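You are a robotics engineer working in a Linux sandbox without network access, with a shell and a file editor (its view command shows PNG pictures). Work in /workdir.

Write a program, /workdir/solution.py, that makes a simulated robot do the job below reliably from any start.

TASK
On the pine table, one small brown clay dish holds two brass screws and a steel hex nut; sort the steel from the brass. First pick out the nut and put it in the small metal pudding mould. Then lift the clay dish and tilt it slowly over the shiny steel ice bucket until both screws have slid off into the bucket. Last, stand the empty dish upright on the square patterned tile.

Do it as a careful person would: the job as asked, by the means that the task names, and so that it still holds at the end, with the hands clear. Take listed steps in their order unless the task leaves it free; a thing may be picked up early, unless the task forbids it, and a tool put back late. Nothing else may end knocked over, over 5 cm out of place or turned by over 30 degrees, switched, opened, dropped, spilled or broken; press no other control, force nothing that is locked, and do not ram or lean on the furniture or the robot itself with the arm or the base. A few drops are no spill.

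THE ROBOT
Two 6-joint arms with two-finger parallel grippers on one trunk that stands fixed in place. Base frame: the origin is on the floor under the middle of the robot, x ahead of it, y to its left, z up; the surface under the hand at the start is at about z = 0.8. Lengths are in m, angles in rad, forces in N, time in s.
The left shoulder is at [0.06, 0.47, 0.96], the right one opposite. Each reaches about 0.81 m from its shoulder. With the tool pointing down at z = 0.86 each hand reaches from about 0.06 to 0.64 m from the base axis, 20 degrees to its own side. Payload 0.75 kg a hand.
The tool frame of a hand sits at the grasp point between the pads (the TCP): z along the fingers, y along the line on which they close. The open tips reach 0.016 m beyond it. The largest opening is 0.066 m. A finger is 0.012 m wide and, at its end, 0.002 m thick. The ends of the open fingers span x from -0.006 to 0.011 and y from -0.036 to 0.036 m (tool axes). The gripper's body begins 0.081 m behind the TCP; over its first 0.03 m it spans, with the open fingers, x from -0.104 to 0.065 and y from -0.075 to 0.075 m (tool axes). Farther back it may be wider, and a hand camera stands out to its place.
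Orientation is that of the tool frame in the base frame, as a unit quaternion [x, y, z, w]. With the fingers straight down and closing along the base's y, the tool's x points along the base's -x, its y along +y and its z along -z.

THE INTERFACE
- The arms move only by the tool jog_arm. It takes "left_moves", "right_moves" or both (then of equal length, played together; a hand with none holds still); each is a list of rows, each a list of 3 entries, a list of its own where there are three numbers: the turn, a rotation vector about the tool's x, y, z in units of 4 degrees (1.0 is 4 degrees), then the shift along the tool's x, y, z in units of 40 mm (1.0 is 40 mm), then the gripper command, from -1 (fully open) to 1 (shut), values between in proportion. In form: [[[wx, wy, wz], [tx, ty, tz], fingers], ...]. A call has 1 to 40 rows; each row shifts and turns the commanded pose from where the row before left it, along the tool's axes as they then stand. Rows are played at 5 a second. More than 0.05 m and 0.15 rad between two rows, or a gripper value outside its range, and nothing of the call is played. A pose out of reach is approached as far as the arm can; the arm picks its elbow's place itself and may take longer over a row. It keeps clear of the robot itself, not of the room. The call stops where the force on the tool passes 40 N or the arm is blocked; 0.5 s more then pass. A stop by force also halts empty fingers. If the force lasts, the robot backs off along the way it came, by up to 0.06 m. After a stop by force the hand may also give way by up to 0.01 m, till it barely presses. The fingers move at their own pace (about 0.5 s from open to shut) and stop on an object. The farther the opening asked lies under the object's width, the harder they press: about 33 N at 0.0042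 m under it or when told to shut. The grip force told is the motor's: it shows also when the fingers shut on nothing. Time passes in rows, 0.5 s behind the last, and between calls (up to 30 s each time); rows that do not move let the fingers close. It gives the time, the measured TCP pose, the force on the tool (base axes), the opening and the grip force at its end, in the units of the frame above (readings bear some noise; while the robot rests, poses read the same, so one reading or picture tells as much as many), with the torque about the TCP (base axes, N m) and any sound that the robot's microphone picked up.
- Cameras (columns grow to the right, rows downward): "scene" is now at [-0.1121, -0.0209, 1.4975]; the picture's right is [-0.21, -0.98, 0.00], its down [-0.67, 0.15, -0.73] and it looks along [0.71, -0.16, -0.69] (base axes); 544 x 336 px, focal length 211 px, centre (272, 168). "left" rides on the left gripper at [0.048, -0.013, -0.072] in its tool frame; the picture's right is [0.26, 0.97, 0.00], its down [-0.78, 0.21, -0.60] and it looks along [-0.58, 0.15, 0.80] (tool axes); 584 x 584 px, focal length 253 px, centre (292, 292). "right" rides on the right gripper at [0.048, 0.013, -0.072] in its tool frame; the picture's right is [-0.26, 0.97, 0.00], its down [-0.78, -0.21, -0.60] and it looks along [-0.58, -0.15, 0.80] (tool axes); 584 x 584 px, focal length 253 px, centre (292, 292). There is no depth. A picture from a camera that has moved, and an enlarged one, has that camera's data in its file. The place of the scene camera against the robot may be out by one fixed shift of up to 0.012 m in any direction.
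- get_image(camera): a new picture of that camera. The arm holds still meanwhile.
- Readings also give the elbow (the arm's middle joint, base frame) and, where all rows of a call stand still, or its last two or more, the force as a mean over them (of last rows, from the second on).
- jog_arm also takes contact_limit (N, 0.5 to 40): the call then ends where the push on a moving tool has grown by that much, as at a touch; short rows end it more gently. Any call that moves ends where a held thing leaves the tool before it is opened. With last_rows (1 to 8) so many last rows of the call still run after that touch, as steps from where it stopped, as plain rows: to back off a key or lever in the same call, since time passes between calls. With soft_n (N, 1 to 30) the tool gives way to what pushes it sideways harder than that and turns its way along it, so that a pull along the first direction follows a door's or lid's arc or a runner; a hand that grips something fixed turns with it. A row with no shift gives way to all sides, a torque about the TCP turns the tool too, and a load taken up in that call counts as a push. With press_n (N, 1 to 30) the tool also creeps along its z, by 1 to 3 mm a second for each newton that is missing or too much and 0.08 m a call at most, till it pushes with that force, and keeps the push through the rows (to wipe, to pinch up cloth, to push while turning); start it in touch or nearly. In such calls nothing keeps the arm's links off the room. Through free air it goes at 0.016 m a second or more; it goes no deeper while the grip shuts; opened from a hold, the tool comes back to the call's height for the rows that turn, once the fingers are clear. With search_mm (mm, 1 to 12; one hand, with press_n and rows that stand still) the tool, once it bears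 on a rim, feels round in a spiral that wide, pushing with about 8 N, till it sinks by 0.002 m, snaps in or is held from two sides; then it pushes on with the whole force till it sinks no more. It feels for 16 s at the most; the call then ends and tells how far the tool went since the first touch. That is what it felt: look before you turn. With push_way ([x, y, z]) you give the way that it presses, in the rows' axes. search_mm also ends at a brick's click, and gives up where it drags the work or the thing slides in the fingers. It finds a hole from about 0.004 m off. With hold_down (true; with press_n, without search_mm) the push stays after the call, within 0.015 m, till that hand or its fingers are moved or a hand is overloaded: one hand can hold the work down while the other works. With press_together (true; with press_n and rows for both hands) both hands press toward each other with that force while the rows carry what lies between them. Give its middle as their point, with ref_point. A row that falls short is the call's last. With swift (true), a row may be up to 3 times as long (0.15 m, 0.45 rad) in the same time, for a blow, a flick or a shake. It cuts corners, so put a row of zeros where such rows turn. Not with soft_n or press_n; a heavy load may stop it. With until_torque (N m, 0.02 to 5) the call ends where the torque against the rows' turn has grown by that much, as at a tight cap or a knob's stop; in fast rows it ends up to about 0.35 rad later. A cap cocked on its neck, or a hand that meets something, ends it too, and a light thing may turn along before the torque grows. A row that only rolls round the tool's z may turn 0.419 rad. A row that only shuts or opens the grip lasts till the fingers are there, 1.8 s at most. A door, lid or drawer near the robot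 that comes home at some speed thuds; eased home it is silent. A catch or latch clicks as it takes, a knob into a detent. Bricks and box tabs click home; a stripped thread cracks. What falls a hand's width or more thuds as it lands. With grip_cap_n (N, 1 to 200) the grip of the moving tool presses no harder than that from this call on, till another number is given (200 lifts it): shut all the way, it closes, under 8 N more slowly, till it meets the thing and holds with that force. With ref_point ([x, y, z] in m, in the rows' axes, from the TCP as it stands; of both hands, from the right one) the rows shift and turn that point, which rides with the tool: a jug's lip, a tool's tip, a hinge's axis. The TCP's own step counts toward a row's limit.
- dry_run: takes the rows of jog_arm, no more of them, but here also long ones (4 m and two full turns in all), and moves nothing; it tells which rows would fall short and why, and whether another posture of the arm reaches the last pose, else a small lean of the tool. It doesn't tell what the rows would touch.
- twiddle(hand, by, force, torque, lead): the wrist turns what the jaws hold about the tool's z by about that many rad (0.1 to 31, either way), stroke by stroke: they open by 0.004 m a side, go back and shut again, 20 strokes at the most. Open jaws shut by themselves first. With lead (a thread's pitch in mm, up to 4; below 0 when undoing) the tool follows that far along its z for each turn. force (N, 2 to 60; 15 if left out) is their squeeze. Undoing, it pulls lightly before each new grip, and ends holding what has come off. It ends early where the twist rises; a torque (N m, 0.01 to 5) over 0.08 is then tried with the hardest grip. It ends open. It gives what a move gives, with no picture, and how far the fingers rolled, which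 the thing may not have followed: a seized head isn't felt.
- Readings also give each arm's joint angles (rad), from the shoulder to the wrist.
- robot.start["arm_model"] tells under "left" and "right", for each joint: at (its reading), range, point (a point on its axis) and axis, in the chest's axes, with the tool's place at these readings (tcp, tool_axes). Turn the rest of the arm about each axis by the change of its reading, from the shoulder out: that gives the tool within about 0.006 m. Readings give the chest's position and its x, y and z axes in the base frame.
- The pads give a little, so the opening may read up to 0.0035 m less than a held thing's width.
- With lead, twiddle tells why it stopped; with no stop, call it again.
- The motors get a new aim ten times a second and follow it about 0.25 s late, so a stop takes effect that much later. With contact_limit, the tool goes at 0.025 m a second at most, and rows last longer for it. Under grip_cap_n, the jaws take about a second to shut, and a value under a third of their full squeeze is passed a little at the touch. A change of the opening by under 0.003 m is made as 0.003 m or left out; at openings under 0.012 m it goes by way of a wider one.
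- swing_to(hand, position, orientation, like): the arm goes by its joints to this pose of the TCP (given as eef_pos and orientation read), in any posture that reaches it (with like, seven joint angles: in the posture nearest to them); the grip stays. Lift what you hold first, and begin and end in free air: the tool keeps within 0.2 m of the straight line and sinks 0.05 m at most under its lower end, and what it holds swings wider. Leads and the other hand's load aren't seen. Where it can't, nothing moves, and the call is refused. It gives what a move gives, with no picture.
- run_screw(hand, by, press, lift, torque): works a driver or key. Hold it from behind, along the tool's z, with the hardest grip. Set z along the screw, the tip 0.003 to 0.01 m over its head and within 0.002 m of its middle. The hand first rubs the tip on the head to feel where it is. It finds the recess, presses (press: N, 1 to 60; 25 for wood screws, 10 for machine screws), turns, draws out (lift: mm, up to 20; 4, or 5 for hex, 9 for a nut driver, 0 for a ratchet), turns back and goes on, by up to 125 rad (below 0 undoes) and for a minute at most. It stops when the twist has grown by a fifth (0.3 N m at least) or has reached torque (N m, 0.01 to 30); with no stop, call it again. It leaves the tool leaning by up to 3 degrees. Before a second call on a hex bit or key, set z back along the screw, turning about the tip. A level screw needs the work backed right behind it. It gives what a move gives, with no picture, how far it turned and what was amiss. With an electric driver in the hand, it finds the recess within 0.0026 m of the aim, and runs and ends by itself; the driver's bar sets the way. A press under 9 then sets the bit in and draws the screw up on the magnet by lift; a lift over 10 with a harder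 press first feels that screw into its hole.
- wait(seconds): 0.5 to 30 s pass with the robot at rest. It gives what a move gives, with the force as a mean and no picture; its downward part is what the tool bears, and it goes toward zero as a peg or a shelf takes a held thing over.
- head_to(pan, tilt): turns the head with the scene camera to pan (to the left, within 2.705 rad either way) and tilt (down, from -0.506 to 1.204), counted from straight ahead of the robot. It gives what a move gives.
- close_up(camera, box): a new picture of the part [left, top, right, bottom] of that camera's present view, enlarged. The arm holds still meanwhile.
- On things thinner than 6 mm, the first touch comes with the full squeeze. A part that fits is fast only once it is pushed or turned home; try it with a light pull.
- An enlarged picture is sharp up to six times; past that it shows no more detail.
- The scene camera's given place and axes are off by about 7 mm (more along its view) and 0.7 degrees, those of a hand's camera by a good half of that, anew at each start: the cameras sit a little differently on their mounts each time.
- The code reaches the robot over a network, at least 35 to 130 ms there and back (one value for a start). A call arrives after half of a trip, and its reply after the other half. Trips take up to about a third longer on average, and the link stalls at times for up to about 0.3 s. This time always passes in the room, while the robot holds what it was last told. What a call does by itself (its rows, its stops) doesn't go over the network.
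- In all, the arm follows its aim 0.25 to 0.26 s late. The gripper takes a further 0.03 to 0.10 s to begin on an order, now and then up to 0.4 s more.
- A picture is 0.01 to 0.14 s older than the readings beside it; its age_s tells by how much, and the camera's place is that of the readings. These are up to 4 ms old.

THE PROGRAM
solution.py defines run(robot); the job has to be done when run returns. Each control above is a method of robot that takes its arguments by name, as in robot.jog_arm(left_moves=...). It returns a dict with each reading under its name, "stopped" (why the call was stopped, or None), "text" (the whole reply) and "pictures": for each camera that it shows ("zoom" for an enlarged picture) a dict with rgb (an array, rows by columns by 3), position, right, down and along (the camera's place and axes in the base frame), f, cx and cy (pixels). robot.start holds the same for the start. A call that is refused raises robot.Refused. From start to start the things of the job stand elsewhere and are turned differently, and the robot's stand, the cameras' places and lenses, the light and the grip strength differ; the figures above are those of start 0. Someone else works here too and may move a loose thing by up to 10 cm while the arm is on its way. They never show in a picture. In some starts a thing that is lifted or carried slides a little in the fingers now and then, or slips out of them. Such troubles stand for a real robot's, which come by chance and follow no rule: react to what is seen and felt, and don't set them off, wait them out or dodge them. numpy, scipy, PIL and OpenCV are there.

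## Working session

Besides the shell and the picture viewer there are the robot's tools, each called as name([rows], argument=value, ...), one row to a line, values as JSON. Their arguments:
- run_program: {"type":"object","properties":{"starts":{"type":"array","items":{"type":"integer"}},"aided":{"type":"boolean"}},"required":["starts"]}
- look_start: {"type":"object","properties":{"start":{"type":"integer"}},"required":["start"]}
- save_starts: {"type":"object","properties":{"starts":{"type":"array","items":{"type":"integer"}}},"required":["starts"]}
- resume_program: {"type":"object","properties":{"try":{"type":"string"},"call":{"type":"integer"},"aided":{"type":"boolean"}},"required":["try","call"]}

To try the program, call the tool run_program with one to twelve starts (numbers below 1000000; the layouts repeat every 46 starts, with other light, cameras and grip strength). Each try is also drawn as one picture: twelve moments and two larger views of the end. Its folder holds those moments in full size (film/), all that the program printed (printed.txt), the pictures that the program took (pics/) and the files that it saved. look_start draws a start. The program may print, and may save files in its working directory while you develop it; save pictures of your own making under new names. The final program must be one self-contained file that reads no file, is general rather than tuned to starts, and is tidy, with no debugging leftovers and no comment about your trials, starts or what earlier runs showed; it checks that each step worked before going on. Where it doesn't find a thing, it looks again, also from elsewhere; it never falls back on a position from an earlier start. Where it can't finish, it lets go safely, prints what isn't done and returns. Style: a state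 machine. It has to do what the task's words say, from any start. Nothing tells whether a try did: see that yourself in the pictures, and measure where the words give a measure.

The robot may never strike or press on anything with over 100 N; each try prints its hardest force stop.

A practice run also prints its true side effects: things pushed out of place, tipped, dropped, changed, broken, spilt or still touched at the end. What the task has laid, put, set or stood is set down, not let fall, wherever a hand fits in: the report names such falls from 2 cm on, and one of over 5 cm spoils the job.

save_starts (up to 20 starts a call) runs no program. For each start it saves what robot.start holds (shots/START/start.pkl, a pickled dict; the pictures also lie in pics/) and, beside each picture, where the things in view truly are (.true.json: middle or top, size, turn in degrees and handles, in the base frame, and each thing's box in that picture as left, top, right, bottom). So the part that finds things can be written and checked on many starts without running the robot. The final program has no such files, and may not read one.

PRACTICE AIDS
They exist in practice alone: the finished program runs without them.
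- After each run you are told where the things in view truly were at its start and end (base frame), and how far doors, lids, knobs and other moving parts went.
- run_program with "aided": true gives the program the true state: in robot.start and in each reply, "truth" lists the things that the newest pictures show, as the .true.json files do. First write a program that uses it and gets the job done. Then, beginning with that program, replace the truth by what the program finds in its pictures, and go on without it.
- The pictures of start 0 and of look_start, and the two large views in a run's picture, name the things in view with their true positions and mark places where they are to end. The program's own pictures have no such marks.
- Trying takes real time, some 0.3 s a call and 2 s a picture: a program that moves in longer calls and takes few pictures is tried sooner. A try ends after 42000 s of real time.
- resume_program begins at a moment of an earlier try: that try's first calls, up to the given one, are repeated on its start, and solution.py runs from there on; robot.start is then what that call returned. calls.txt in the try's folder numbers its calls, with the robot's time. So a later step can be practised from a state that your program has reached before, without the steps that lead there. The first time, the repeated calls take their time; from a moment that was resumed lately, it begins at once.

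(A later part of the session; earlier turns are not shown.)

```bash
cd /workdir && wc -l src/*.py && cat src/10_head.py && cat src/60_job.py
```

```text
   50 src/10_head.py
  119 src/20_kin.py
  156 src/30_arm.py
  393 src/40_vision.py
  310 src/50_plan.py
  567 src/60_job.py
 1595 total
"""Sort the steel from the brass.

The nut goes from the clay dish into the pudding mould, the screws are poured into the ice bucket,
and the dish is stood on the tile.  The scene camera finds the things, a planner picks arm and
posture, the hand cameras steer the last centimetres, and a state machine checks every step.
"""
from dataclasses import dataclass, field, replace

import cv2
import numpy as np
from scipy.ndimage import gaussian_filter1d
from scipy.spatial import cKDTree
from scipy.spatial.transform import Rotation

TABLE_Z = 0.8
UP = np.array([0.0, 0.0, 1.0])
SIDES = ("left", "right")


@dataclass(frozen=True)
class Shape:
    """A thing taken as round: its greatest radius, its height, its inner radii at foot and top, its floor."""
    reach: float
    height: float
    hollow: tuple = None
    floor: float = 0.0


SHAPES = {
    "dish": Shape(0.06, 0.033, (0.044, 0.053), 0.006),
    "mould": Shape(0.039, 0.049, (0.025, 0.036), 0.004),
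    "bucket": Shape(0.078, 0.118),
    "tile": Shape(0.064, 0.008),
}
DISH_FLOOR = SHAPES["dish"].floor
NUT_WIDTH, NUT_HEIGHT = 0.0175, 0.008
HELD_GAPS = {"nut": (0.006, 0.0215), "screw": (0.0015, 0.012), "dish": (0.0015, 0.013)}  # openings of a sound grip


@dataclass
class Part:
    """A nut or a screw: the point of the ground under it, a bearing to grip it in, and what lies about."""
    kind: str
    place: np.ndarray
    across: float
    in_dish: bool = False
    litter: np.ndarray = field(default_factory=lambda: np.zeros((0, 3)))

    def shifted(self, offset):
        return replace(self, place=self.place + offset, litter=self.litter + offset)


# ---------------------------------------------------------------- the job

HEAD = {"pan": 0.0, "tilt": 0.85}
SHALLOW_HOLD = 0.025  # finger ends higher than this on the dish's wall call for a new grip
MOST_SETBACKS, MOST_POURS, MOST_STEPS = 14, 4, 110


class Job:
    """The state machine.  Every state is a method that returns the next state, or None at the end."""

    def __init__(self, robot):
        self.link = Link(robot)
        self.arms = [Arm(self.link, side) for side in SIDES]
        self.arm = self.arms[0]  # the arm at work
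        self.plan = None  # what it is to do next
        self.onward = {}  # for each arm, what the rest of the step costs with each hold on the dish
        self.things = {}  # places as the scene camera sees them
        self.portraits = {}  # scene views of each thing at its place
        self.overview = self.wide = self.first_wide = self.first_things = None
        self.part = None  # the nut or stray screw that is to be picked up before the dish
        self.litter = np.zeros((0, 3))  # the brass in the dish, from the dish's place
        self.failed_grips, self.phantoms, self.setbacks = [], [], []
        self.hand_overs = self.pours = 0
        self.nut_sorted = self.poured = self.dish_stood = False

    def run(self):
        state = self.survey
        for _ in range(MOST_STEPS):
            try:
                state = state()
            except Setback as setback:
                self.setbacks.append(str(setback))
                state = self.recover if len(self.setbacks) < MOST_SETBACKS else None
            if state is None:
                break
        if not (self.nut_sorted and self.poured and self.dish_stood):
            self.give_up()

    @property
    def cargo(self):
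        return self.part.kind if self.part else "dish"

    @property
    def goal(self):
        return {"nut": "mould", "screw": "dish", "dish": "tile" if self.poured else "bucket"}[self.cargo]

    # ------------------------------------------------------------ looking

    def offset(self, arm):
        known = [each.offset for each in (arm, *self.arms) if each.offset is not None]
        return known[0] if known else np.zeros(3)

    def world(self, arm):
        """The things that stand on the table, in this arm's reckoning."""
        return {kind: place + self.offset(arm) for kind, place in self.things.items() if kind != arm.load}

    def scene_view(self, points=None, show_load=False):
        """The scene camera's picture with the arms masked out, enlarged to frame the given points."""
        if points is None:
            view = self.overview = View(self.link.call("get_image", camera="scene")["pictures"]["scene"])
        else:
            size, pixels = np.array(self.overview.seen.shape[::-1]), self.overview.project(points)
            box = size * np.clip((np.ptp(pixels, axis=0) / size).max(), 1 / 6, 1)
            corner = np.clip((pixels.min(0) + pixels.max(0) - box) / 2, 0, size - box)
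            box = np.r_[corner, corner + box].round().astype(int).tolist()
            view = View(self.link.call("close_up", camera="scene", box=box)["pictures"]["zoom"])
        for arm in self.arms:
            centres, radii = body_balls(arm, arm.q, arm.gap, None if show_load else arm.dish_hold)
            view.hide_balls(centres - self.offset(arm), radii + (0.03 if arm.offset is None else 0.015))
        return view

    def hand_view(self, arm):
        picture = self.link.call("get_image", camera=arm.side)["pictures"][arm.side]
        return hand_view(picture, arm.read_pose, arm.gap, arm.camera_error, arm.lean)

    def look_around(self):
        """Views through the cameras of the empty hands, from one standpoint after another, each with its offset."""
        views = []
        for arm in [arm for arm in self.arms if not arm.load]:
            for pose in lookouts(arm):
                self.travel(arm, pose)
                views.append((self.hand_view(arm), self.offset(arm)))
            self.step_aside(arm)
        return views

    def calibrate(self, arm):
        """Finds the fingers in their own camera, against one piece of table or another."""
        for yaw in (0.0, 0.6, -0.6):
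            self.travel(arm, park_pose(arm, yaw))
            picture = self.link.call("get_image", camera=arm.side)["pictures"][arm.side]
            arm.camera_error = camera_error(View(picture), arm.read_pose, arm.gap)
            if arm.camera_error is not None:
                return
        arm.camera_error = np.zeros(3)

    def look_for(self, kind, centre, radius):
        """An enlarged scene view, and where it shows a thing within this radius (or None)."""
        frame = [centre + ring(radius + SHAPES[kind].reach, z, 8) for z in (0, SHAPES[kind].height)]
        view = self.scene_view(np.vstack(frame), show_load=kind == "dish")
        return view, locate(view, kind, places_round(centre, radius, 0.004))

    def search(self, kind, guesses):
        """Takes a closer look at each of these places till it finds the thing."""
        for guess in guesses:
            view, place = self.look_for(kind, guess, 0.04)
            if place is not None:
                stayed = kind in self.things and length(place - self.things[kind]) < 0.004
                self.portraits[kind] = [view] + (self.portraits[kind][1:] if stayed else [])
                self.things[kind] = place
                return True
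        return False

    def find_things(self):
        """Finds all that stands on the table; what the scene camera misses, the hands' cameras look for."""
        x, y = combinations(np.arange(0.27, 0.76, 0.006), np.arange(-0.58, 0.58, 0.006))
        places = np.stack([x, y, np.full_like(x, TABLE_Z)], -1)
        if self.overview is None:
            self.link.call("head_to", **HEAD)
            self.scene_view()
        self.wide = self.scene_view(np.vstack([places, places + 0.1 * UP]))
        missing = [kind for kind in without(SHAPES, self.arm.load)
                   if not self.search(kind, likeliest(self.wide, kind, places))]
        if self.arm.load != "dish" and "dish" not in missing and "tile" in self.things:
            if level(self.things["dish"] - self.things["tile"]) < 0.09:
                top = on_tile(self.things)[2] + 0.02
                self.things["dish"] = self.wide.crossing(self.things["dish"] + 0.02 * UP, top) - 0.02 * UP
                missing = [kind for kind in missing if kind != "tile"]
        views = self.look_around() if missing else []
        for kind in missing:
            seen = [(locate(view, kind, places + offset), offset) for view, offset in views]
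            guesses = [place - offset for place, offset in seen if place is not None]
            if not guesses:
                raise Setback(f"the {kind} is not to be found")
            if not self.search(kind, guesses):
                self.things[kind] = np.median(guesses, 0)
                self.portraits[kind] = [self.look_for(kind, self.things[kind], 0.04)[0]]
        if self.first_wide is None:
            self.first_wide, self.first_things = self.wide, dict(self.things)

    def front(self):
        """How near to the robot a thing may stand on the table."""
        return table_front(self.wide, min(place[0] for place in self.things.values())) + 0.02

    def find_strays(self):
        """The nut and the screws that lie loose on the table, the nut first."""
        parts, front, first = [], self.front() - 0.01, self.first_wide
        for y in np.arange(-0.48, 0.5, 0.24):
            cells = level_grid(np.array([front + 0.2, y, TABLE_Z + 0.003]), 0.2)[:, 50:-50]
            view = self.scene_view(cells[::100, ::100].reshape(-1, 3))
            table = (first.at(first.wood, cells) > 0.5) | ~first.clear_of(self.first_things, cells)
            parts += loose_parts(view, cells, shrunk(table, 15) & view.clear_of(self.things, cells), 0.28)
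        parts = [part for part in parts if all(length(part.place - place) > 0.02 for place in self.phantoms)]
        return sorted(parts, key=lambda part: part.kind)

    def confirm(self, *kinds):
        """Makes sure that these things are still where they were."""
        for kind in kinds:
            known = self.things[kind]
            view, place = self.look_for(kind, known, 0.125)
            shift = np.nan if place is None else level(place - known)
            if shift < 0.012:
                continue
            alike = max(resemblance(view, earlier, kind, known) for earlier in self.portraits[kind])
            self.portraits[kind][1:] = [view]
            if shift > 0.035 or alike < 0.3:
                raise Setback(f"the {kind} is not where it was")

    def sight(self, kind, radius):
        """Finds a thing with the hand's camera and learns the arm's errors from it.  Returns the straightened view."""
        arm = self.arm
        view, expected = self.hand_view(arm), self.world(arm)[kind]
        place = align(view, kind, expected, radius)
        if place is None:
            raise Setback(f"the {arm.side} camera does not find the {kind}")
        if length(place - expected) > (0.05 if arm.offset is None else 0.025):
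            self.things[kind] = at_height(place - self.offset(arm), self.things[kind][2])
        arm.lean, arm.offset = view.lean, place - self.things[kind]
        return view

    def sight_part(self, part, close):
        """The part as the hand's camera finds it, from close by or from a stand-off."""
        arm = self.arm
        if part.in_dish:
            view = self.sight("dish", 0.012 if close else 0.11)
            dish = self.world(arm)["dish"]
            floor = dish + DISH_FLOOR * UP
            seen = find_nut(view, at_height(part.place, floor[2]), 0.012) if close else find_nut(view, floor, 0.04)
            seen = seen and replace(seen, in_dish=True, litter=find_brass(view, dish))
        else:
            view, radius = self.hand_view(arm), 0.02 if close else 0.05
            seen = part.kind == "nut" and find_nut(view, part.place, radius, 0.008 if close else 1e-5)
            cells = level_grid(part.place + 0.003 * UP, radius + 0.03)
            near = loose_parts(view, cells, view.clear_of(self.world(arm), cells), 0.18)
            near = [each for each in near if each.kind == part.kind]
            seen = seen or min(near, key=lambda each: length(each.place - part.place), default=None)
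            if not seen and not close:
                self.phantoms.append(self.part.place)
        if not seen:
            raise Setback(f"the {arm.side} camera does not find the {part.kind}")
        return seen

    def sight_load(self):
        """Learns from the scene camera's view of the held dish by how much the arm is off in this posture."""
        arm = self.arm
        reckoned = held_place(arm.hold, arm.pose)
        place = self.look_for("dish", reckoned - arm.offset, 0.035)[1]
        if place is not None:
            arm.offset = reckoned - place

    def check_hold(self):
        """Measures how the dish now sits in the fingers, and looks whether there is brass in it."""
        arm = self.arm
        view = self.hand_view(arm)
        view.straighten(swing(UP, arm.pose[1] @ arm.hold[1][2]))
        place = align(view, "dish", held_place(arm.hold, (view.tip, view.lean.T @ arm.read_pose[1])), 0.012)
        if place is not None:
            arm.hold = facing(view.tip - place, view.lean.T @ arm.read_pose[1])
            self.note_brass(find_brass(view, place))

    def note_brass(self, brass):
        if len(brass) and self.pours < MOST_POURS:
            self.poured = False

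    # ------------------------------------------------------------ moving

    def travel(self, arm, pose, within=None):
        arm.follow(route(arm, pose, self.world(arm)))
        if within:
            arm.settle(pose, within)

    def step_aside(self, arm):
        """Takes an arm out of the scene camera's way; with a load it stays low and over the table."""
        if arm.load:
            self.travel(arm, arm.pose_at(np.r_[np.sign(SHOULDER[arm.side][1]) * 0.3, raised(arm, arm.q, 0.97)[1:]]))
        elif length(arm.pose[0] - park_pose(arm)[0]) > 0.05:
            self.travel(arm, park_pose(arm))

    def approach(self, target, axes):
        """Goes to where the hand's camera sees the target, and looks whether anything has moved meanwhile."""
        arm = self.arm
        self.travel(arm, stand_off(arm, target, axes, self.world(arm)))
        self.confirm(*self.world(arm))

    def hover(self, kind, above, axes, within):
        """Brings the hand to a point counted from a thing's place, steering by its camera.  Returns the last view."""
        for _ in range(3):
            tip = self.world(self.arm)[kind] + above
            self.travel(self.arm, (tip, axes), within)
            view = self.sight(kind, 0.03)
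            if length(self.world(self.arm)[kind] + above - tip) < 0.008:
                break
        return view

    def set_down(self, place, pose):
        """Brings the load to a place, lowers it till the ground bears it, lets go and draws the hand clear."""
        arm = self.arm
        from_place = pose[0] - place - self.offset(arm)
        self.travel(arm, within_reach(arm, lifted(pose, 0.04)))
        self.confirm(*self.world(arm))
        if arm.load == "dish":
            self.sight_load()
        pose = place + self.offset(arm) + from_place, pose[1]
        arm.glide(lifted(pose, 0.012), 0.005)
        arm.settle(lifted(pose, 0.012), 0.003)
        arm.touch_down(pose)
        self.release(0.02 if arm.load == "dish" else NUT_GAP)

    def release(self, gap):
        arm = self.arm
        arm.load = arm.hold = None
        arm.set_gap(gap)
        tip, axes = arm.pose
        arm.glide(within_reach(arm, (tip + 0.03 * UP - 0.025 * axes[:, 2], axes)), 0.006)

    # ------------------------------------------------------------ weighing a hand-over

    def ways_on(self):
        """For each arm its holds on the cargo, and what it costs to reach the goal with each."""
        return {arm: goal_costs(arm, self.goal, without(self.world(arm), self.cargo)) for arm in self.arms}

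    def spot_costs(self, arm, holds, spots):
        """For each spot and hold, how awkward it is for the arm to have the cargo stand there."""
        things = without(self.world(arm), self.cargo)
        return np.array([stand_costs(arm, holds, spot + self.offset(arm), things)[0].min(-1) for spot in spots])

    def bare_spots(self):
        """Spots of the table that have room for the cargo, and how cramped each is."""
        radius = SHAPES["dish"].reach if self.cargo == "dish" else 0.02
        spots, cramped = free_spots(without(self.things, self.cargo), radius, self.front())
        return spots, np.where(bareness(self.wide, spots, radius + 0.01, self.things["dish"]) > 0.7, cramped, np.inf)

    def relay_spots(self, ways):
        """Bare spots, each with the cost of taking the cargo up there and bringing it to its goal."""
        spots, cramped = self.bare_spots()
        taking = np.full(len(spots), np.inf)
        for arm, (holds, costs) in ways.items():
            best = np.argsort(costs)[:min(np.isfinite(costs).sum(), 9)]
            if len(best):
                costs = self.spot_costs(arm, (holds[0][best], holds[1][best]), spots) + costs[best]
                taking = np.minimum(taking, costs.min(1))
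        return spots, HAND_OVER_COST * (1 + self.hand_overs) + cramped + taking

    def laying(self, spots, costs):
        """The best way to set the load down on one of these spots."""
        arm = self.arm
        costs = costs + self.spot_costs(arm, arm.hold, spots) + level(spots - arm.pose[0])
        spot = spots[np.argmin(costs)]
        choice = best_pose(arm, *stand_costs(arm, arm.hold, spot + self.offset(arm), self.world(arm)))
        return replace(choice, cost=costs.min(), details=spot)

    # ------------------------------------------------------------ states

    def survey(self):
        """With both arms out of the way, finds everything and decides what is left to do."""
        for arm in self.arms:
            if arm.camera_error is None:
                self.calibrate(arm)
            self.step_aside(arm)
        self.find_things()
        if self.arm.load:
            return self.choose_way
        dish = self.things["dish"]
        view = self.scene_view(dish + ring(0.11, 0.015))
        self.litter = find_brass(view, dish) - dish
        self.note_brass(self.litter)
        nut = find_nut(view, dish + DISH_FLOOR * UP, 0.04)
        self.part = nut and replace(nut, in_dish=True, litter=dish + self.litter)
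        if not nut and (self.pours or self.setbacks or not self.nut_sorted):
            self.part = next(iter(self.find_strays()), None)
        if self.cargo == "nut":
            self.nut_sorted = False
        elif not self.nut_sorted:
            return self.seek_nut
        if self.part:
            return self.choose_pinch
        self.dish_stood = self.poured and stands_on_tile(view, self.first_wide, self.things)
        return None if self.dish_stood else self.choose_dish_grip

    def seek_nut(self):
        """The scene camera does not show the nut: the hands look into dish and mould, and over the table."""
        for vessel in ("dish", "mould"):
            plan = cheapest(drop_in(arm, vessel, self.world(arm)) for arm in self.arms)
            if not np.isfinite(plan.cost):
                continue
            self.arm = arm = plan.arm
            self.approach(plan.pose[0], plan.pose[1])
            self.sight(vessel, 0.11)
            view = self.hover(vessel, 0.085 * UP - 0.04 * plan.pose[1][:, 0], plan.pose[1], 0.005)
            place = self.world(arm)[vessel]
            nut = vessel == "dish" and find_nut(view, place + DISH_FLOOR * UP, 0.04)
            self.step_aside(arm)
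            if nut:
                self.part = replace(nut, in_dish=True, litter=find_brass(view, place)).shifted(-arm.offset)
                return self.choose_pinch
            if vessel == "mould" and holds_nut(view, place):
                self.nut_sorted = True
                return self.survey
        for view, offset in self.look_around():
            nut = find_nut(view, at_height(view.tip, TABLE_Z) + [0.08, 0, offset[2]], 0.2)
            if nut:
                self.part = nut.shifted(-offset)
                return self.choose_pinch
        raise Setback("the nut is not to be found")

    def choose_pinch(self):
        drops = [drop_in(arm, self.goal, self.world(arm)).cost for arm in self.arms]
        grips = [pinch(arm, self.part.shifted(self.offset(arm)), self.world(arm)) for arm in self.arms]
        self.plan = cheapest(replace(grip, cost=grip.cost + min(drop, min(drops) + HAND_OVER_COST + 1))
                             for grip, drop in zip(grips, drops))
        if not np.isfinite(self.plan.cost):
            raise Setback(f"the {self.cargo} or the {self.goal} is out of reach")
        self.arm = self.plan.arm
        return self.pick_part

    def pick_part(self):
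        arm, plan = self.arm, self.plan
        arm.set_gap(NUT_GAP)
        for _ in range(2):
            self.approach(self.part.place + self.offset(arm), plan.pose[1])
            part = self.sight_part(self.part.shifted(self.offset(arm)), close=False)
            plan = pinch(arm, part, self.world(arm), arm.pose[1], self.failed_grips)
            if not np.isfinite(plan.cost):
                raise Setback(f"there is no grip on the {part.kind}")
            if length(turn_of(plan.pose[1] @ arm.pose[1].T)) < 0.45:
                break
        pose = plan.pose
        self.travel(arm, lifted(pose, 0.035))
        for _ in range(3):
            arm.glide(lifted(pose, 0.018))
            arm.settle(lifted(pose, 0.018), 0.002)
            shift = self.sight_part(part, close=True).place - part.place
            part, pose = part.shifted(shift), (pose[0] + shift, pose[1])
            if length(shift) < 0.005:
                break
        arm.glide(lifted(pose, 0.011), 0.004)
        arm.settle(lifted(pose, 0.011), 0.001)
        if part.in_dish:
            arm.glide(lifted(pose, -0.003), 0.003, learn=False)
        else:
            arm.touch_down(pose)
        arm.set_gap(0)
        least, most = HELD_GAPS[part.kind]
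        if not (0.0125 if part.in_dish else least) < arm.gap < most:
            self.failed_grips.append(pose[1])
            self.release(NUT_GAP)
            raise Setback(f"the fingers did not close on the {part.kind} alone")
        arm.load, arm.hold = part.kind, (pose[0] - part.place, arm.pose[1])
        arm.glide(within_reach(arm, lifted(arm.pose, 0.05)), 0.006)
        return self.choose_way

    def choose_way(self):
        """With the load in hand: on to its goal, or down on the table to be taken up anew."""
        arm, things = self.arm, self.world(self.arm)
        if arm.load == "dish":
            self.check_hold()
        if self.goal == "bucket":
            self.plan, state = pour(arm, arm.hold, things), self.pour_screws
            self.plan.cost += 2 * HAND_OVER_COST * (arm.hold[0][2] > SHALLOW_HOLD)
        elif self.goal == "tile":
            self.plan = best_pose(arm, *stand_costs(arm, arm.hold, on_tile(things), without(things, "tile")))
            state = self.stand_dish
        else:
            self.plan, state = drop_in(arm, self.goal, things), self.put_part
        if self.plan.cost > HAND_OVER_COST + 1:
            relay = self.laying(*self.relay_spots(self.ways_on()))
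            if self.plan.cost >= relay.cost + 1:
                self.plan, state = relay, self.hand_over
        return state

    def hand_over(self):
        if not np.isfinite(self.plan.cost):
            raise Setback(f"neither the {self.goal} nor a place to set the {self.cargo} down is in reach")
        self.set_down(self.plan.details, self.plan.pose)
        self.hand_overs += 1
        return self.survey

    def put_part(self):
        """Lays the nut in the mould, or a stray screw back in the dish."""
        arm, vessel = self.arm, self.goal
        self.approach(self.world(arm)[vessel] + 0.015 * UP, self.plan.pose[1])
        self.sight(vessel, 0.11)
        plan = drop_in(arm, vessel, self.world(arm))
        if not np.isfinite(plan.cost):
            return self.choose_way
        target, axes = plan.pose[0] - self.world(arm)[vessel], plan.pose[1]
        self.hover(vessel, at_height(target, 0.064), axes, 0.002)
        pose = self.world(arm)[vessel] + target, axes
        arm.glide(lifted(pose, 0.03), 0.006)
        arm.settle(lifted(pose, 0.03), 0.002)
        arm.glide(pose, 0.005, learn=False)
        if arm.pose[0][2] > pose[0][2] + 0.01:
            raise Setback(f"the hand does not get into the {vessel}")
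        arm.load = arm.hold = None
        arm.set_gap(arm.gap + 0.007)
        arm.glide(within_reach(arm, lifted(pose, 0.075)), 0.006)
        self.hand_overs = 0
        if vessel == "mould":
            self.nut_sorted = holds_nut(self.sight("mould", 0.03), self.world(arm)["mould"])
        else:
            self.poured = False
        return self.survey

    def choose_dish_grip(self):
        ways = self.ways_on()
        spots, costs = self.relay_spots(ways)
        best = np.argsort(costs)[:40]
        for arm, (holds, direct) in ways.items():
            relayed = (self.spot_costs(arm, holds, spots[best]) + costs[best, None]).min(0)
            self.onward[arm] = np.minimum(direct, rim_holds(arm)[1] + relayed)
        self.plan = cheapest(rim_grip(arm, self.world(arm), self.litter, self.onward[arm]) for arm in self.arms)
        if not np.isfinite(self.plan.cost):
            raise Setback(f"the dish or the {self.goal} is out of reach")
        self.arm = self.plan.arm
        return self.pick_dish

    def pick_dish(self):
        arm, plan = self.arm, self.plan
        arm.set_gap(RIM_GAP)
        self.approach(0.6 * self.world(arm)["dish"] + 0.4 * plan.pose[0], plan.pose[1])
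        view = self.sight("dish", 0.11)
        dish = self.world(arm)["dish"]
        litter = np.vstack([self.litter, find_brass(view, dish) - dish])
        plan = rim_grip(arm, self.world(arm), litter, self.onward[arm], arm.pose[1])
        if not np.isfinite(plan.cost):
            raise Setback("there is no grip on the dish")
        target, axes = plan.pose[0] - dish, plan.pose[1]
        wall = UP + np.tan(WALL_LEAN) * heading(bearing(target))
        self.hover("dish", target + 0.042 * wall, axes, 0.003)
        pose = self.world(arm)["dish"] + target + 0.014 * wall, axes
        arm.glide(pose, 0.006)
        arm.settle(pose, 0.002)
        self.sight("dish", 0.012)
        pose = self.world(arm)["dish"] + target, axes
        arm.glide(pose, 0.004, learn=False)
        if arm.pose[0][2] > pose[0][2] + 0.002:
            arm.settle(pose, 0.002)
        if arm.pose[0][2] > pose[0][2] + 0.006:
            raise Setback("the fingers do not get down beside the dish's wall")
        arm.set_gap(0)
        if not HELD_GAPS["dish"][0] < arm.gap < HELD_GAPS["dish"][1]:
            self.release(RIM_GAP)
            raise Setback("the fingers did not close on the dish's wall alone")
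        arm.load, arm.hold = "dish", facing(arm.pose[0] - self.world(arm)["dish"], arm.pose[1])
        arm.glide(within_reach(arm, lifted(arm.pose, 0.035)), 0.005)
        return self.choose_way

    def pour_screws(self):
        arm, plan = self.arm, self.plan

        def tip(first, last, step):
            poses = pour_poses(arm, arm.hold, self.world(arm)["bucket"], *plan.details, degrees(first, last, step))
            arm.follow(arm.joints(poses)[0])

        self.travel(arm, plan.pose, 0.005)
        self.confirm("bucket")
        tip(0, 55, 2.5)
        try:
            self.confirm("bucket")
        except Setback:
            tip(55, 0, -5)
            raise
        self.pours, self.hand_overs = self.pours + 1, 0
        tip(55, 120, 2.5)
        self.poured = True
        arm.play([], rests=8)
        tip(120, 0, -5)
        self.check_hold()
        if self.poured:
            return self.choose_way
        self.plan = self.laying(*self.relay_spots(self.ways_on()))
        return self.hand_over

    def stand_dish(self):
        self.set_down(on_tile(self.things), self.plan.pose)
        return self.survey

    def recover(self):
        """After a setback: lets go of what is not held soundly, draws the hand clear and looks again."""
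        arm = self.arm
        if arm.load and arm.gap < HELD_GAPS[arm.load][0]:
            self.release(0.02)
        arm.glide(arm.pose_at(raised(arm, arm.q, 0.965)), 0.015)
        return self.survey

    def give_up(self):
        """Sets down what is held, draws the hands clear and tells what is left undone."""
        for _ in range(3):
            try:
                self.recover()
                if self.arm.load:
                    self.survey()
                    plan = self.laying(*self.bare_spots())
                    self.set_down(plan.details, plan.pose)
                self.step_aside(self.arm)
                break
            except Setback as setback:
                self.setbacks.append(str(setback))
        steps = {"the nut is not in the mould": self.nut_sorted, "the screws are not in the bucket": self.poured,
                 "the dish is not on the tile": self.dish_stood, f"the {self.arm.load} is still held": not self.arm.load}
        print("Not done:", "; ".join(text for text, done in steps.items() if not done))
        print("Setbacks:", "; ".join(self.setbacks))


def run(robot):
    Job(robot).run()
```

```bash
cd /workdir && cat src/50_plan.py
```

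```text
# ---------------------------------------------------------------- planning

JOINT_LOW = np.array([-2.6, -1.7, 0.1, -2.8, 0.3, -2.7])
JOINT_HIGH = np.array([2.6, 1.17, 3.0, 2.8, 2.1, 2.7])
LONGEST_STRETCH = 0.592
NUT_GAP, RIM_GAP = 0.027, 0.026
WALL_LEAN = np.radians(14)
YAWS = degrees(0, 350, 10)
TILTS = degrees(0, 120, 15)
HAND_OVER_COST = 4.0


@dataclass
class Choice:
    """A way to do one step; an infinite cost says that there is none."""
    cost: float
    arm: Arm = None
    pose: tuple = None
    details: tuple = None


def cheapest(choices):
    return min(choices, key=lambda choice: choice.cost, default=Choice(np.inf))


def without(things, *kinds):
    return {kind: place for kind, place in things.items() if kind not in kinds}


def excess(value, free, scale):
    return (np.maximum(value - free, 0) / scale) ** 2


def finger_points(gap, backs):
    """The outer corners of both fingers at these distances behind the tip, in tool axes."""
    back, front, sign = combinations(backs, [0, 1], [-1, 1])
    x = np.where(front, 0.006 + 0.2 * back, -0.004 - 0.34 * back)
    return np.stack([x, sign * (gap / 2 + 0.0015 + 0.43 * back), -back], -1)


def body_balls(arm, q, gap, hold=None):
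    """Centres and radii of balls that stand for hand, forearm and a held dish."""
    fingers = finger_points(gap, [0.0, 0.006, 0.013, 0.022, 0.033, 0.047, 0.065])
    balls = [[*point, 0.0] for point in fingers]
    balls += [[x, y, -0.11, 0.018] for x in (-0.02, 0.012) for y in (-0.06, -0.02, 0.02, 0.06)]
    balls += [[0.05, 0, -0.102, 0.025], [-0.06, 0, -0.125, 0.03], [-0.09, 0, -0.125, 0.03], [0, 0, -0.16, 0.04]]
    if hold is not None:
        shell = np.vstack([ring(0.012, 0.0, 3), ring(0.03, 0.0, 8), ring(0.051, 0.0, 12), ring(0.06, 0.03, 16)])
        balls += [[*point, 0.0] for point in (shell - hold[0]) @ hold[1]]
    balls = np.array(balls)
    tip, axes = arm.pose_at(q)
    wrist = tip - apply(axes, WRIST_TO_TIP)
    forearm = wrist[..., None, :] + np.linspace(0, 1, 6)[:, None] * (elbow_of(arm.side, q) - wrist)[..., None, :]
    centres = np.concatenate([tip[..., None, :] + balls[:, :3] @ inverse(axes), forearm], -2)
    return centres, np.r_[balls[:, 3], np.full(6, 0.04)]


def clearance(balls, things):
    """The least room between the balls and the things, which are round and may be hollow."""
    centres, radii = balls
    least = np.full(centres.shape[:-2], 1.0)
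    for kind, place in things.items():
        shape, offset = SHAPES[kind], centres - place
        r, z = length(offset[..., :2]), offset[..., 2]
        room = np.hypot(np.maximum(r - shape.reach, 0), np.maximum(z - shape.height, 0))
        room += np.minimum(np.maximum(r - shape.reach, z - shape.height), 0)
        if shape.hollow:
            room = np.maximum(room, np.interp(z, [0, shape.height], shape.hollow) - r)
        least = np.minimum(least, (room - radii).min(-1))
    return least


def posture_cost(q, stretch):
    cost = excess(stretch, 0.53, 0.035) + excess(stretch, 0.575, 0.007)
    cost += excess(-q[..., 4], -0.65, 0.3) + excess(q[..., 4], 1.9, 0.3) + excess(np.abs(q[..., 5]), 1.2, 1.5)
    folded = (np.abs(q[..., 5]) > 2.0) & (q[..., 4] > 1.3)
    barred = (stretch > LONGEST_STRETCH) | (q < JOINT_LOW).any(-1) | (q > JOINT_HIGH).any(-1) | folded
    return np.where(barred, np.inf, cost)


def pose_cost(arm, pose, gap, things, margin=0.008):
    """How awkward these poses are for the arm, and how near they bring it to the things and the table."""
    q, stretch = arm.joints(pose)
    cost = posture_cost(q, stretch)
    able = np.isfinite(cost)
    centres, radii = body_balls(arm, q[able], gap)
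    headroom = (centres[..., radii > 0, 2] - radii[radii > 0]).min(-1) - TABLE_Z
    room = np.minimum(clearance((centres, radii), things), headroom)
    cost[able] += np.where(room < margin, np.inf, excess(-room, -0.03, 0.015))
    return cost


def litter_room(pose, points, litter):
    """The least level distance from these tool points to small loose things."""
    if not len(litter):
        return np.full(pose[0].shape[:-1], 1.0)
    placed = pose[0][..., None, :] + points @ inverse(pose[1])
    return cKDTree(litter[:, :2]).query(placed[..., :2])[0].min(-1)


def pitched(yaw, pitch):
    """Tool axes with the fingers down and closing across the yaw, the wrist leaning back by the pitch."""
    return about(2, yaw) @ about(1, np.pi - pitch)


def park_pose(arm, yaw=0.0):
    return np.array([0.3, SHOULDER[arm.side][1], 1.15]), pitched(yaw, 0.0)


def lookouts(arm):
    """Poses from which the hand's camera overlooks the arm's half of the table."""
    side = np.sign(SHOULDER[arm.side][1])
    return [(np.array([0.42, side * y, 1.05]), pitched(0.0, 0.15)) for y in (0.38, 0.14)]


def best_pose(arm, cost, pose, *details):
    best = np.unravel_index(np.argmin(cost), cost.shape)
    return Choice(cost[best], arm, (pose[0][best], pose[1][best]), tuple(detail[best] for detail in details))


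def pinch(arm, part, things, like=None, shunned=()):
    """A grip on a small part, with the finger ends on the ground beside it."""
    yaw, pitch, ahead, aside = combinations(degrees(0, 354, 6), degrees(-20, 45, 5), [0, 0.002, 0.004, 0.006], [-0.002, 0, 0.002])
    period = np.pi / 3 if part.kind == "nut" else np.pi
    skew = (yaw + period / 2) % period - period / 2
    yaw = yaw + part.across + np.pi / 2
    axes = pitched(yaw, pitch)
    tip = part.place + ahead[:, None] * heading(yaw) + aside[:, None] * axes[..., 1]
    tip = tip + 0.005 * np.abs(np.sin(pitch))[:, None] * UP
    cost = pose_cost(arm, (tip, axes), NUT_GAP, without(things, "dish") if part.in_dish else things, 0.002)
    cost += (pitch / 0.5) ** 2 + (skew / 0.4) ** 2 + 100 * np.abs(aside) + ((ahead - 0.009 * np.sin(pitch)) / 0.003) ** 2
    if part.in_dish:
        room = clearance(body_balls(arm, arm.joints((tip, axes))[0], NUT_GAP), {"dish": things["dish"]})
        cost += np.where(room < 0.001, np.inf, excess(-room, -0.008, 0.004))
    sweep = np.vstack([finger_points(gap, [0.0, 0.004]) for gap in (NUT_GAP - 0.007, NUT_GAP)])
    cost += excess(-litter_room((tip, axes), np.vstack([sweep, sweep * [0, 1, 1]]), part.litter), -0.005, 0.002)
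    if like is not None:
        cost += length(turn_of(axes @ like.T)) ** 2
    for failed in shunned:
        cost += 3 * np.exp(-(length(turn_of(axes @ failed.T)) / 0.3) ** 2)
    return best_pose(arm, cost, (tip, axes))


def drop_in(arm, vessel, things):
    """A pose inside the mould or the dish from which a small part comes down gently."""
    yaw, pitch, height, shift = combinations(YAWS, degrees(0, 30, 5), [0.004, 0.008, 0.012], [0, 0.005, 0.01, 0.015])
    tip = things[vessel] + (SHAPES[vessel].floor + height)[:, None] * UP + shift[:, None] * heading(yaw)
    pose = tip, pitched(yaw, pitch)
    cost = pose_cost(arm, pose, 0.022, without(things, vessel)) + (pitch / 0.5) ** 2 + (height / 0.008) ** 2
    room = clearance(body_balls(arm, arm.joints(pose)[0], 0.022), {vessel: things[vessel]})
    cost += np.where(room < 0.003, np.inf, excess(-room, -0.007, 0.003))
    return best_pose(arm, cost, pose)


def rim_holds(arm):
    """Tool poses in the dish's frame that pinch its wall, and how much each is disliked."""
    pitch, flip = combinations(np.radians([-45, -37, -28, -19, -10, 0, 10, 19, 28, 37, 45]), [1, -1])
    wall = about(1, WALL_LEAN)
    axes = wall @ about(0, pitch) @ pitched(flip * np.pi / 2, 0.0)
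    tip = np.array([0.0537, 0.0, 0.023]) + axes[..., 2] * (0.013 / np.cos(pitch))[:, None]
    tip[:, 2] += 0.002 * ramp(np.abs(pitch), 0.45, 0.8)
    in_view = (axes[:, 0, 1] < 0) == (arm.side == "left")
    return facing(tip, axes), (pitch / 0.35) ** 2 + np.where(in_view, 0.0, 1.0)


def holding(hold, place, frame):
    """The tool pose that has a dish, held in this way, at this place and in these axes."""
    return place + apply(frame, hold[0]), frame @ hold[1]


def held_place(hold, pose):
    """Where the thing is that a tool in this pose holds in this way."""
    return pose[0] - pose[1] @ hold[1].T @ hold[0]


def facing(tip, axes):
    """A hold on the dish, turned about the dish's axis so that the grip lies on its x axis."""
    back = about(2, -bearing(tip))
    return apply(back, tip), back @ axes


def stand_costs(arm, holds, place, things, litter=()):
    """Costs and poses, by hold and yaw, for a hand that holds a thing standing at this place."""
    pose = holding((holds[0][..., None, :], holds[1][..., None, :, :]), place, about(2, YAWS))
    tips = np.vstack([finger_points(RIM_GAP, [0.0, 0.006]), [[0, 0, 0]]])
    return pose_cost(arm, pose, RIM_GAP, things) + excess(-litter_room(pose, tips, litter), -0.006, 0.004), pose


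def rim_grip(arm, things, litter, onward, like=None):
    """A grip on the dish's wall; onward tells for each hold what the rest of the way would cost."""
    cost, pose = stand_costs(arm, rim_holds(arm)[0], things["dish"], without(things, "dish"), things["dish"] + litter)
    cost = cost + onward[:, None]
    if like is not None:
        cost += length(turn_of((pose[1] @ like.T).reshape(-1, 3, 3))).reshape(cost.shape) ** 2
    return best_pose(arm, cost, pose)


def goal_costs(arm, goal, things):
    """The holds that the arm can take on what is bound for this goal, and the cost of bringing it there with each."""
    if goal in ("mould", "dish"):
        pitch = degrees(0, 40, 10)
        return (np.zeros((len(pitch), 3)), pitched(0.0, pitch)), (pitch / 0.5) ** 2 + drop_in(arm, goal, things).cost
    holds, dislike = rim_holds(arm)
    if goal == "bucket":
        return holds, dislike + [pour(arm, hold, things).cost for hold in zip(*holds)]
    return holds, dislike + stand_costs(arm, holds, on_tile(things), without(things, "dish", "tile"))[0].min(1)


def on_tile(things):
    return things["tile"] + SHAPES["tile"].height * UP


def free_spots(things, radius, front):
    """Places between the two arms where the table has room for a thing of this radius, and how cramped each is."""
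    x, y = combinations(np.arange(front + radius, 0.62, 0.02), np.arange(-0.24, 0.25, 0.02))
    spots = np.stack([x, y, np.full_like(x, TABLE_Z)], -1)
    room = np.min([level(spots - place) - SHAPES[kind].reach - radius for kind, place in things.items()], 0)
    return spots[room > 0.012], excess(-room[room > 0.012], -0.06, 0.025)


def pour_poses(arm, hold, bucket, lip, way, slack, tilt):
    """Tool poses that tip the dish towards the bearing `way` over the spot of its rim at the angle `lip`."""
    lip, way, slack, tilt = np.broadcast_arrays(lip, way, slack, tilt)
    frame = about(2, way) @ about(1, tilt) @ about(2, -lip)
    edge = bucket + (SHAPES["bucket"].height + 0.02) * UP - 0.012 * heading(way)
    edge = edge + np.maximum(0.033 * np.cos(tilt) - 0.006 * np.sin(tilt), 0)[..., None] * UP
    edge = edge + 0.008 * np.maximum(np.cos(tilt), 0)[..., None] * UP
    early = np.clip(1 - tilt / np.radians(65), 0, 1)
    edge = edge + (slack * early)[..., None] * heading(bearing(SHOULDER[arm.side] - bucket))
    return holding(hold, edge - apply(frame, 0.057 * heading(lip) + 0.033 * UP), frame)


def pour(arm, hold, things):
    lip, way, slack = combinations(degrees(110, 250, 17.5), degrees(0, 345, 15), [0.0, 0.035, 0.07])
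    pose = pour_poses(arm, hold, things["bucket"], lip[:, None], way[:, None], slack[:, None], TILTS)
    q, stretch = arm.joints(pose)
    able = np.isfinite(posture_cost(q, stretch)).all(1) & (np.abs(np.diff(q, axis=1)).max((1, 2)) < 0.7)
    cost = np.full(len(lip), np.inf)
    cost[able] = pose_cost(arm, (pose[0][able], pose[1][able]), 0.005, without(things, "dish"), 0.012).max(1)
    cost += ((lip - np.pi) / 1.5) ** 2 + (slack / 0.1) ** 2
    return best_pose(arm, cost, (pose[0][:, 0], pose[1][:, 0]), lip, way, slack)


def raised(arm, q, height):
    """The posture with the wrist brought up to this height, drawn in where the arm is too short."""
    tip, axes = forward(arm.side, q)
    wrist = tip - apply(axes, WRIST_TO_TIP) - SHOULDER[arm.side]
    longest = max(length(wrist), 0.56)
    wrist[2] += max(height - tip[2], 0)
    wrist[:2] *= min(1, np.sqrt(max(longest ** 2 - wrist[2] ** 2, 0.01)) / length(wrist[:2]))
    return joints_for(arm.side, SHOULDER[arm.side] + wrist + apply(axes, WRIST_TO_TIP), axes)[0]


def leg(arm, start, end, step, hold):
    """Postures from one to another; a held dish is kept as level as it is at the two ends."""
    tips, axes = forward(arm.side, np.array([start, end]))
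    count = int(1.2 * max(length(tips[1] - tips[0]) / step, np.abs(end - start).max() / (4 * step))) + 1
    share = np.arange(1, count + 1)[:, None] / count
    share = (share + (1 - np.cos(np.pi * share)) / 2) / 2
    q = start + (end - start) * share
    if hold is None:
        return q
    normals = axes @ hold[1][2]
    tip, axes = forward(arm.side, q)
    wanted = normals[0] + (normals[1] - normals[0]) * share
    righted = swing(axes @ hold[1][2], wanted / length(wanted)[:, None]) @ axes
    return joints_for(arm.side, tip + apply(righted - axes, WRIST_TO_TIP), righted)[0]


def route(arm, goal, things):
    """Postures that lead to the goal pose: straight if that is clear, else over the top."""
    start, end, gap = arm.q, arm.joints(goal)[0], arm.gap
    hold = arm.dish_hold
    step = 0.035 if hold is None else 0.02
    least = clearance(body_balls(arm, np.array([start, end]), gap, hold), things).min() - 0.002
    heights = forward(arm.side, np.array([start, end]))[0][:, 2]
    ways = []
    for height in [0.0, *np.arange(heights.min() + 0.02, 1.12, 0.02)]:
        stops = [start, raised(arm, start, height), raised(arm, end, height), end]
        legs = [leg(arm, a, b, step, hold) for a, b in zip(stops, stops[1:]) if np.abs(b - a).max() > 0.001]
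        path = np.vstack([start, *legs])
        centres, radii = body_balls(arm, path, gap, hold)
        lowest = (centres[..., 2] - radii).min(-1)
        smooth = np.abs(np.diff(path, axis=0)).max(initial=0) < 0.4 and np.abs(path[:, 5]).max() < 2.95
        if smooth and lowest.min() > min(lowest[0], lowest[-1], TABLE_Z + 0.04) - 0.003:
            ways.append((clearance((centres, radii), things).min(), path))
            if ways[-1][0] > min(least, 0.025):
                return path
    room, path = max(ways, key=lambda way: round(way[0] / 0.003), default=(-1.0, None))
    if room < min(least, 0.004):
        raise Setback(f"there is no clear way for the {arm.side} arm")
    return path


def stand_off(arm, target, axes, things):
    """A pose well clear of everything, from which the hand's camera sees the target."""
    back = target - 0.11 * axes[:, 2]
    for height in max(back[2], TABLE_Z + 0.14) + np.arange(0, 0.11, 0.02):
        pose = at_height(back, height), axes
        if clearance(body_balls(arm, arm.joints(pose)[0], NUT_GAP), things) > 0.03:
            break
    return within_reach(arm, pose)


def within_reach(arm, pose):
    """The pose, drawn in towards the shoulder if it would stretch the arm too far."""
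    wrist = (pose[0] - arm.lean @ pose[1] @ WRIST_TO_TIP - SHOULDER[arm.side]) * [1, 1, 0]
    return pose[0] - wrist / length(wrist) * 1.15 * max(arm.joints(pose)[1] - 0.57, 0), pose[1]
```

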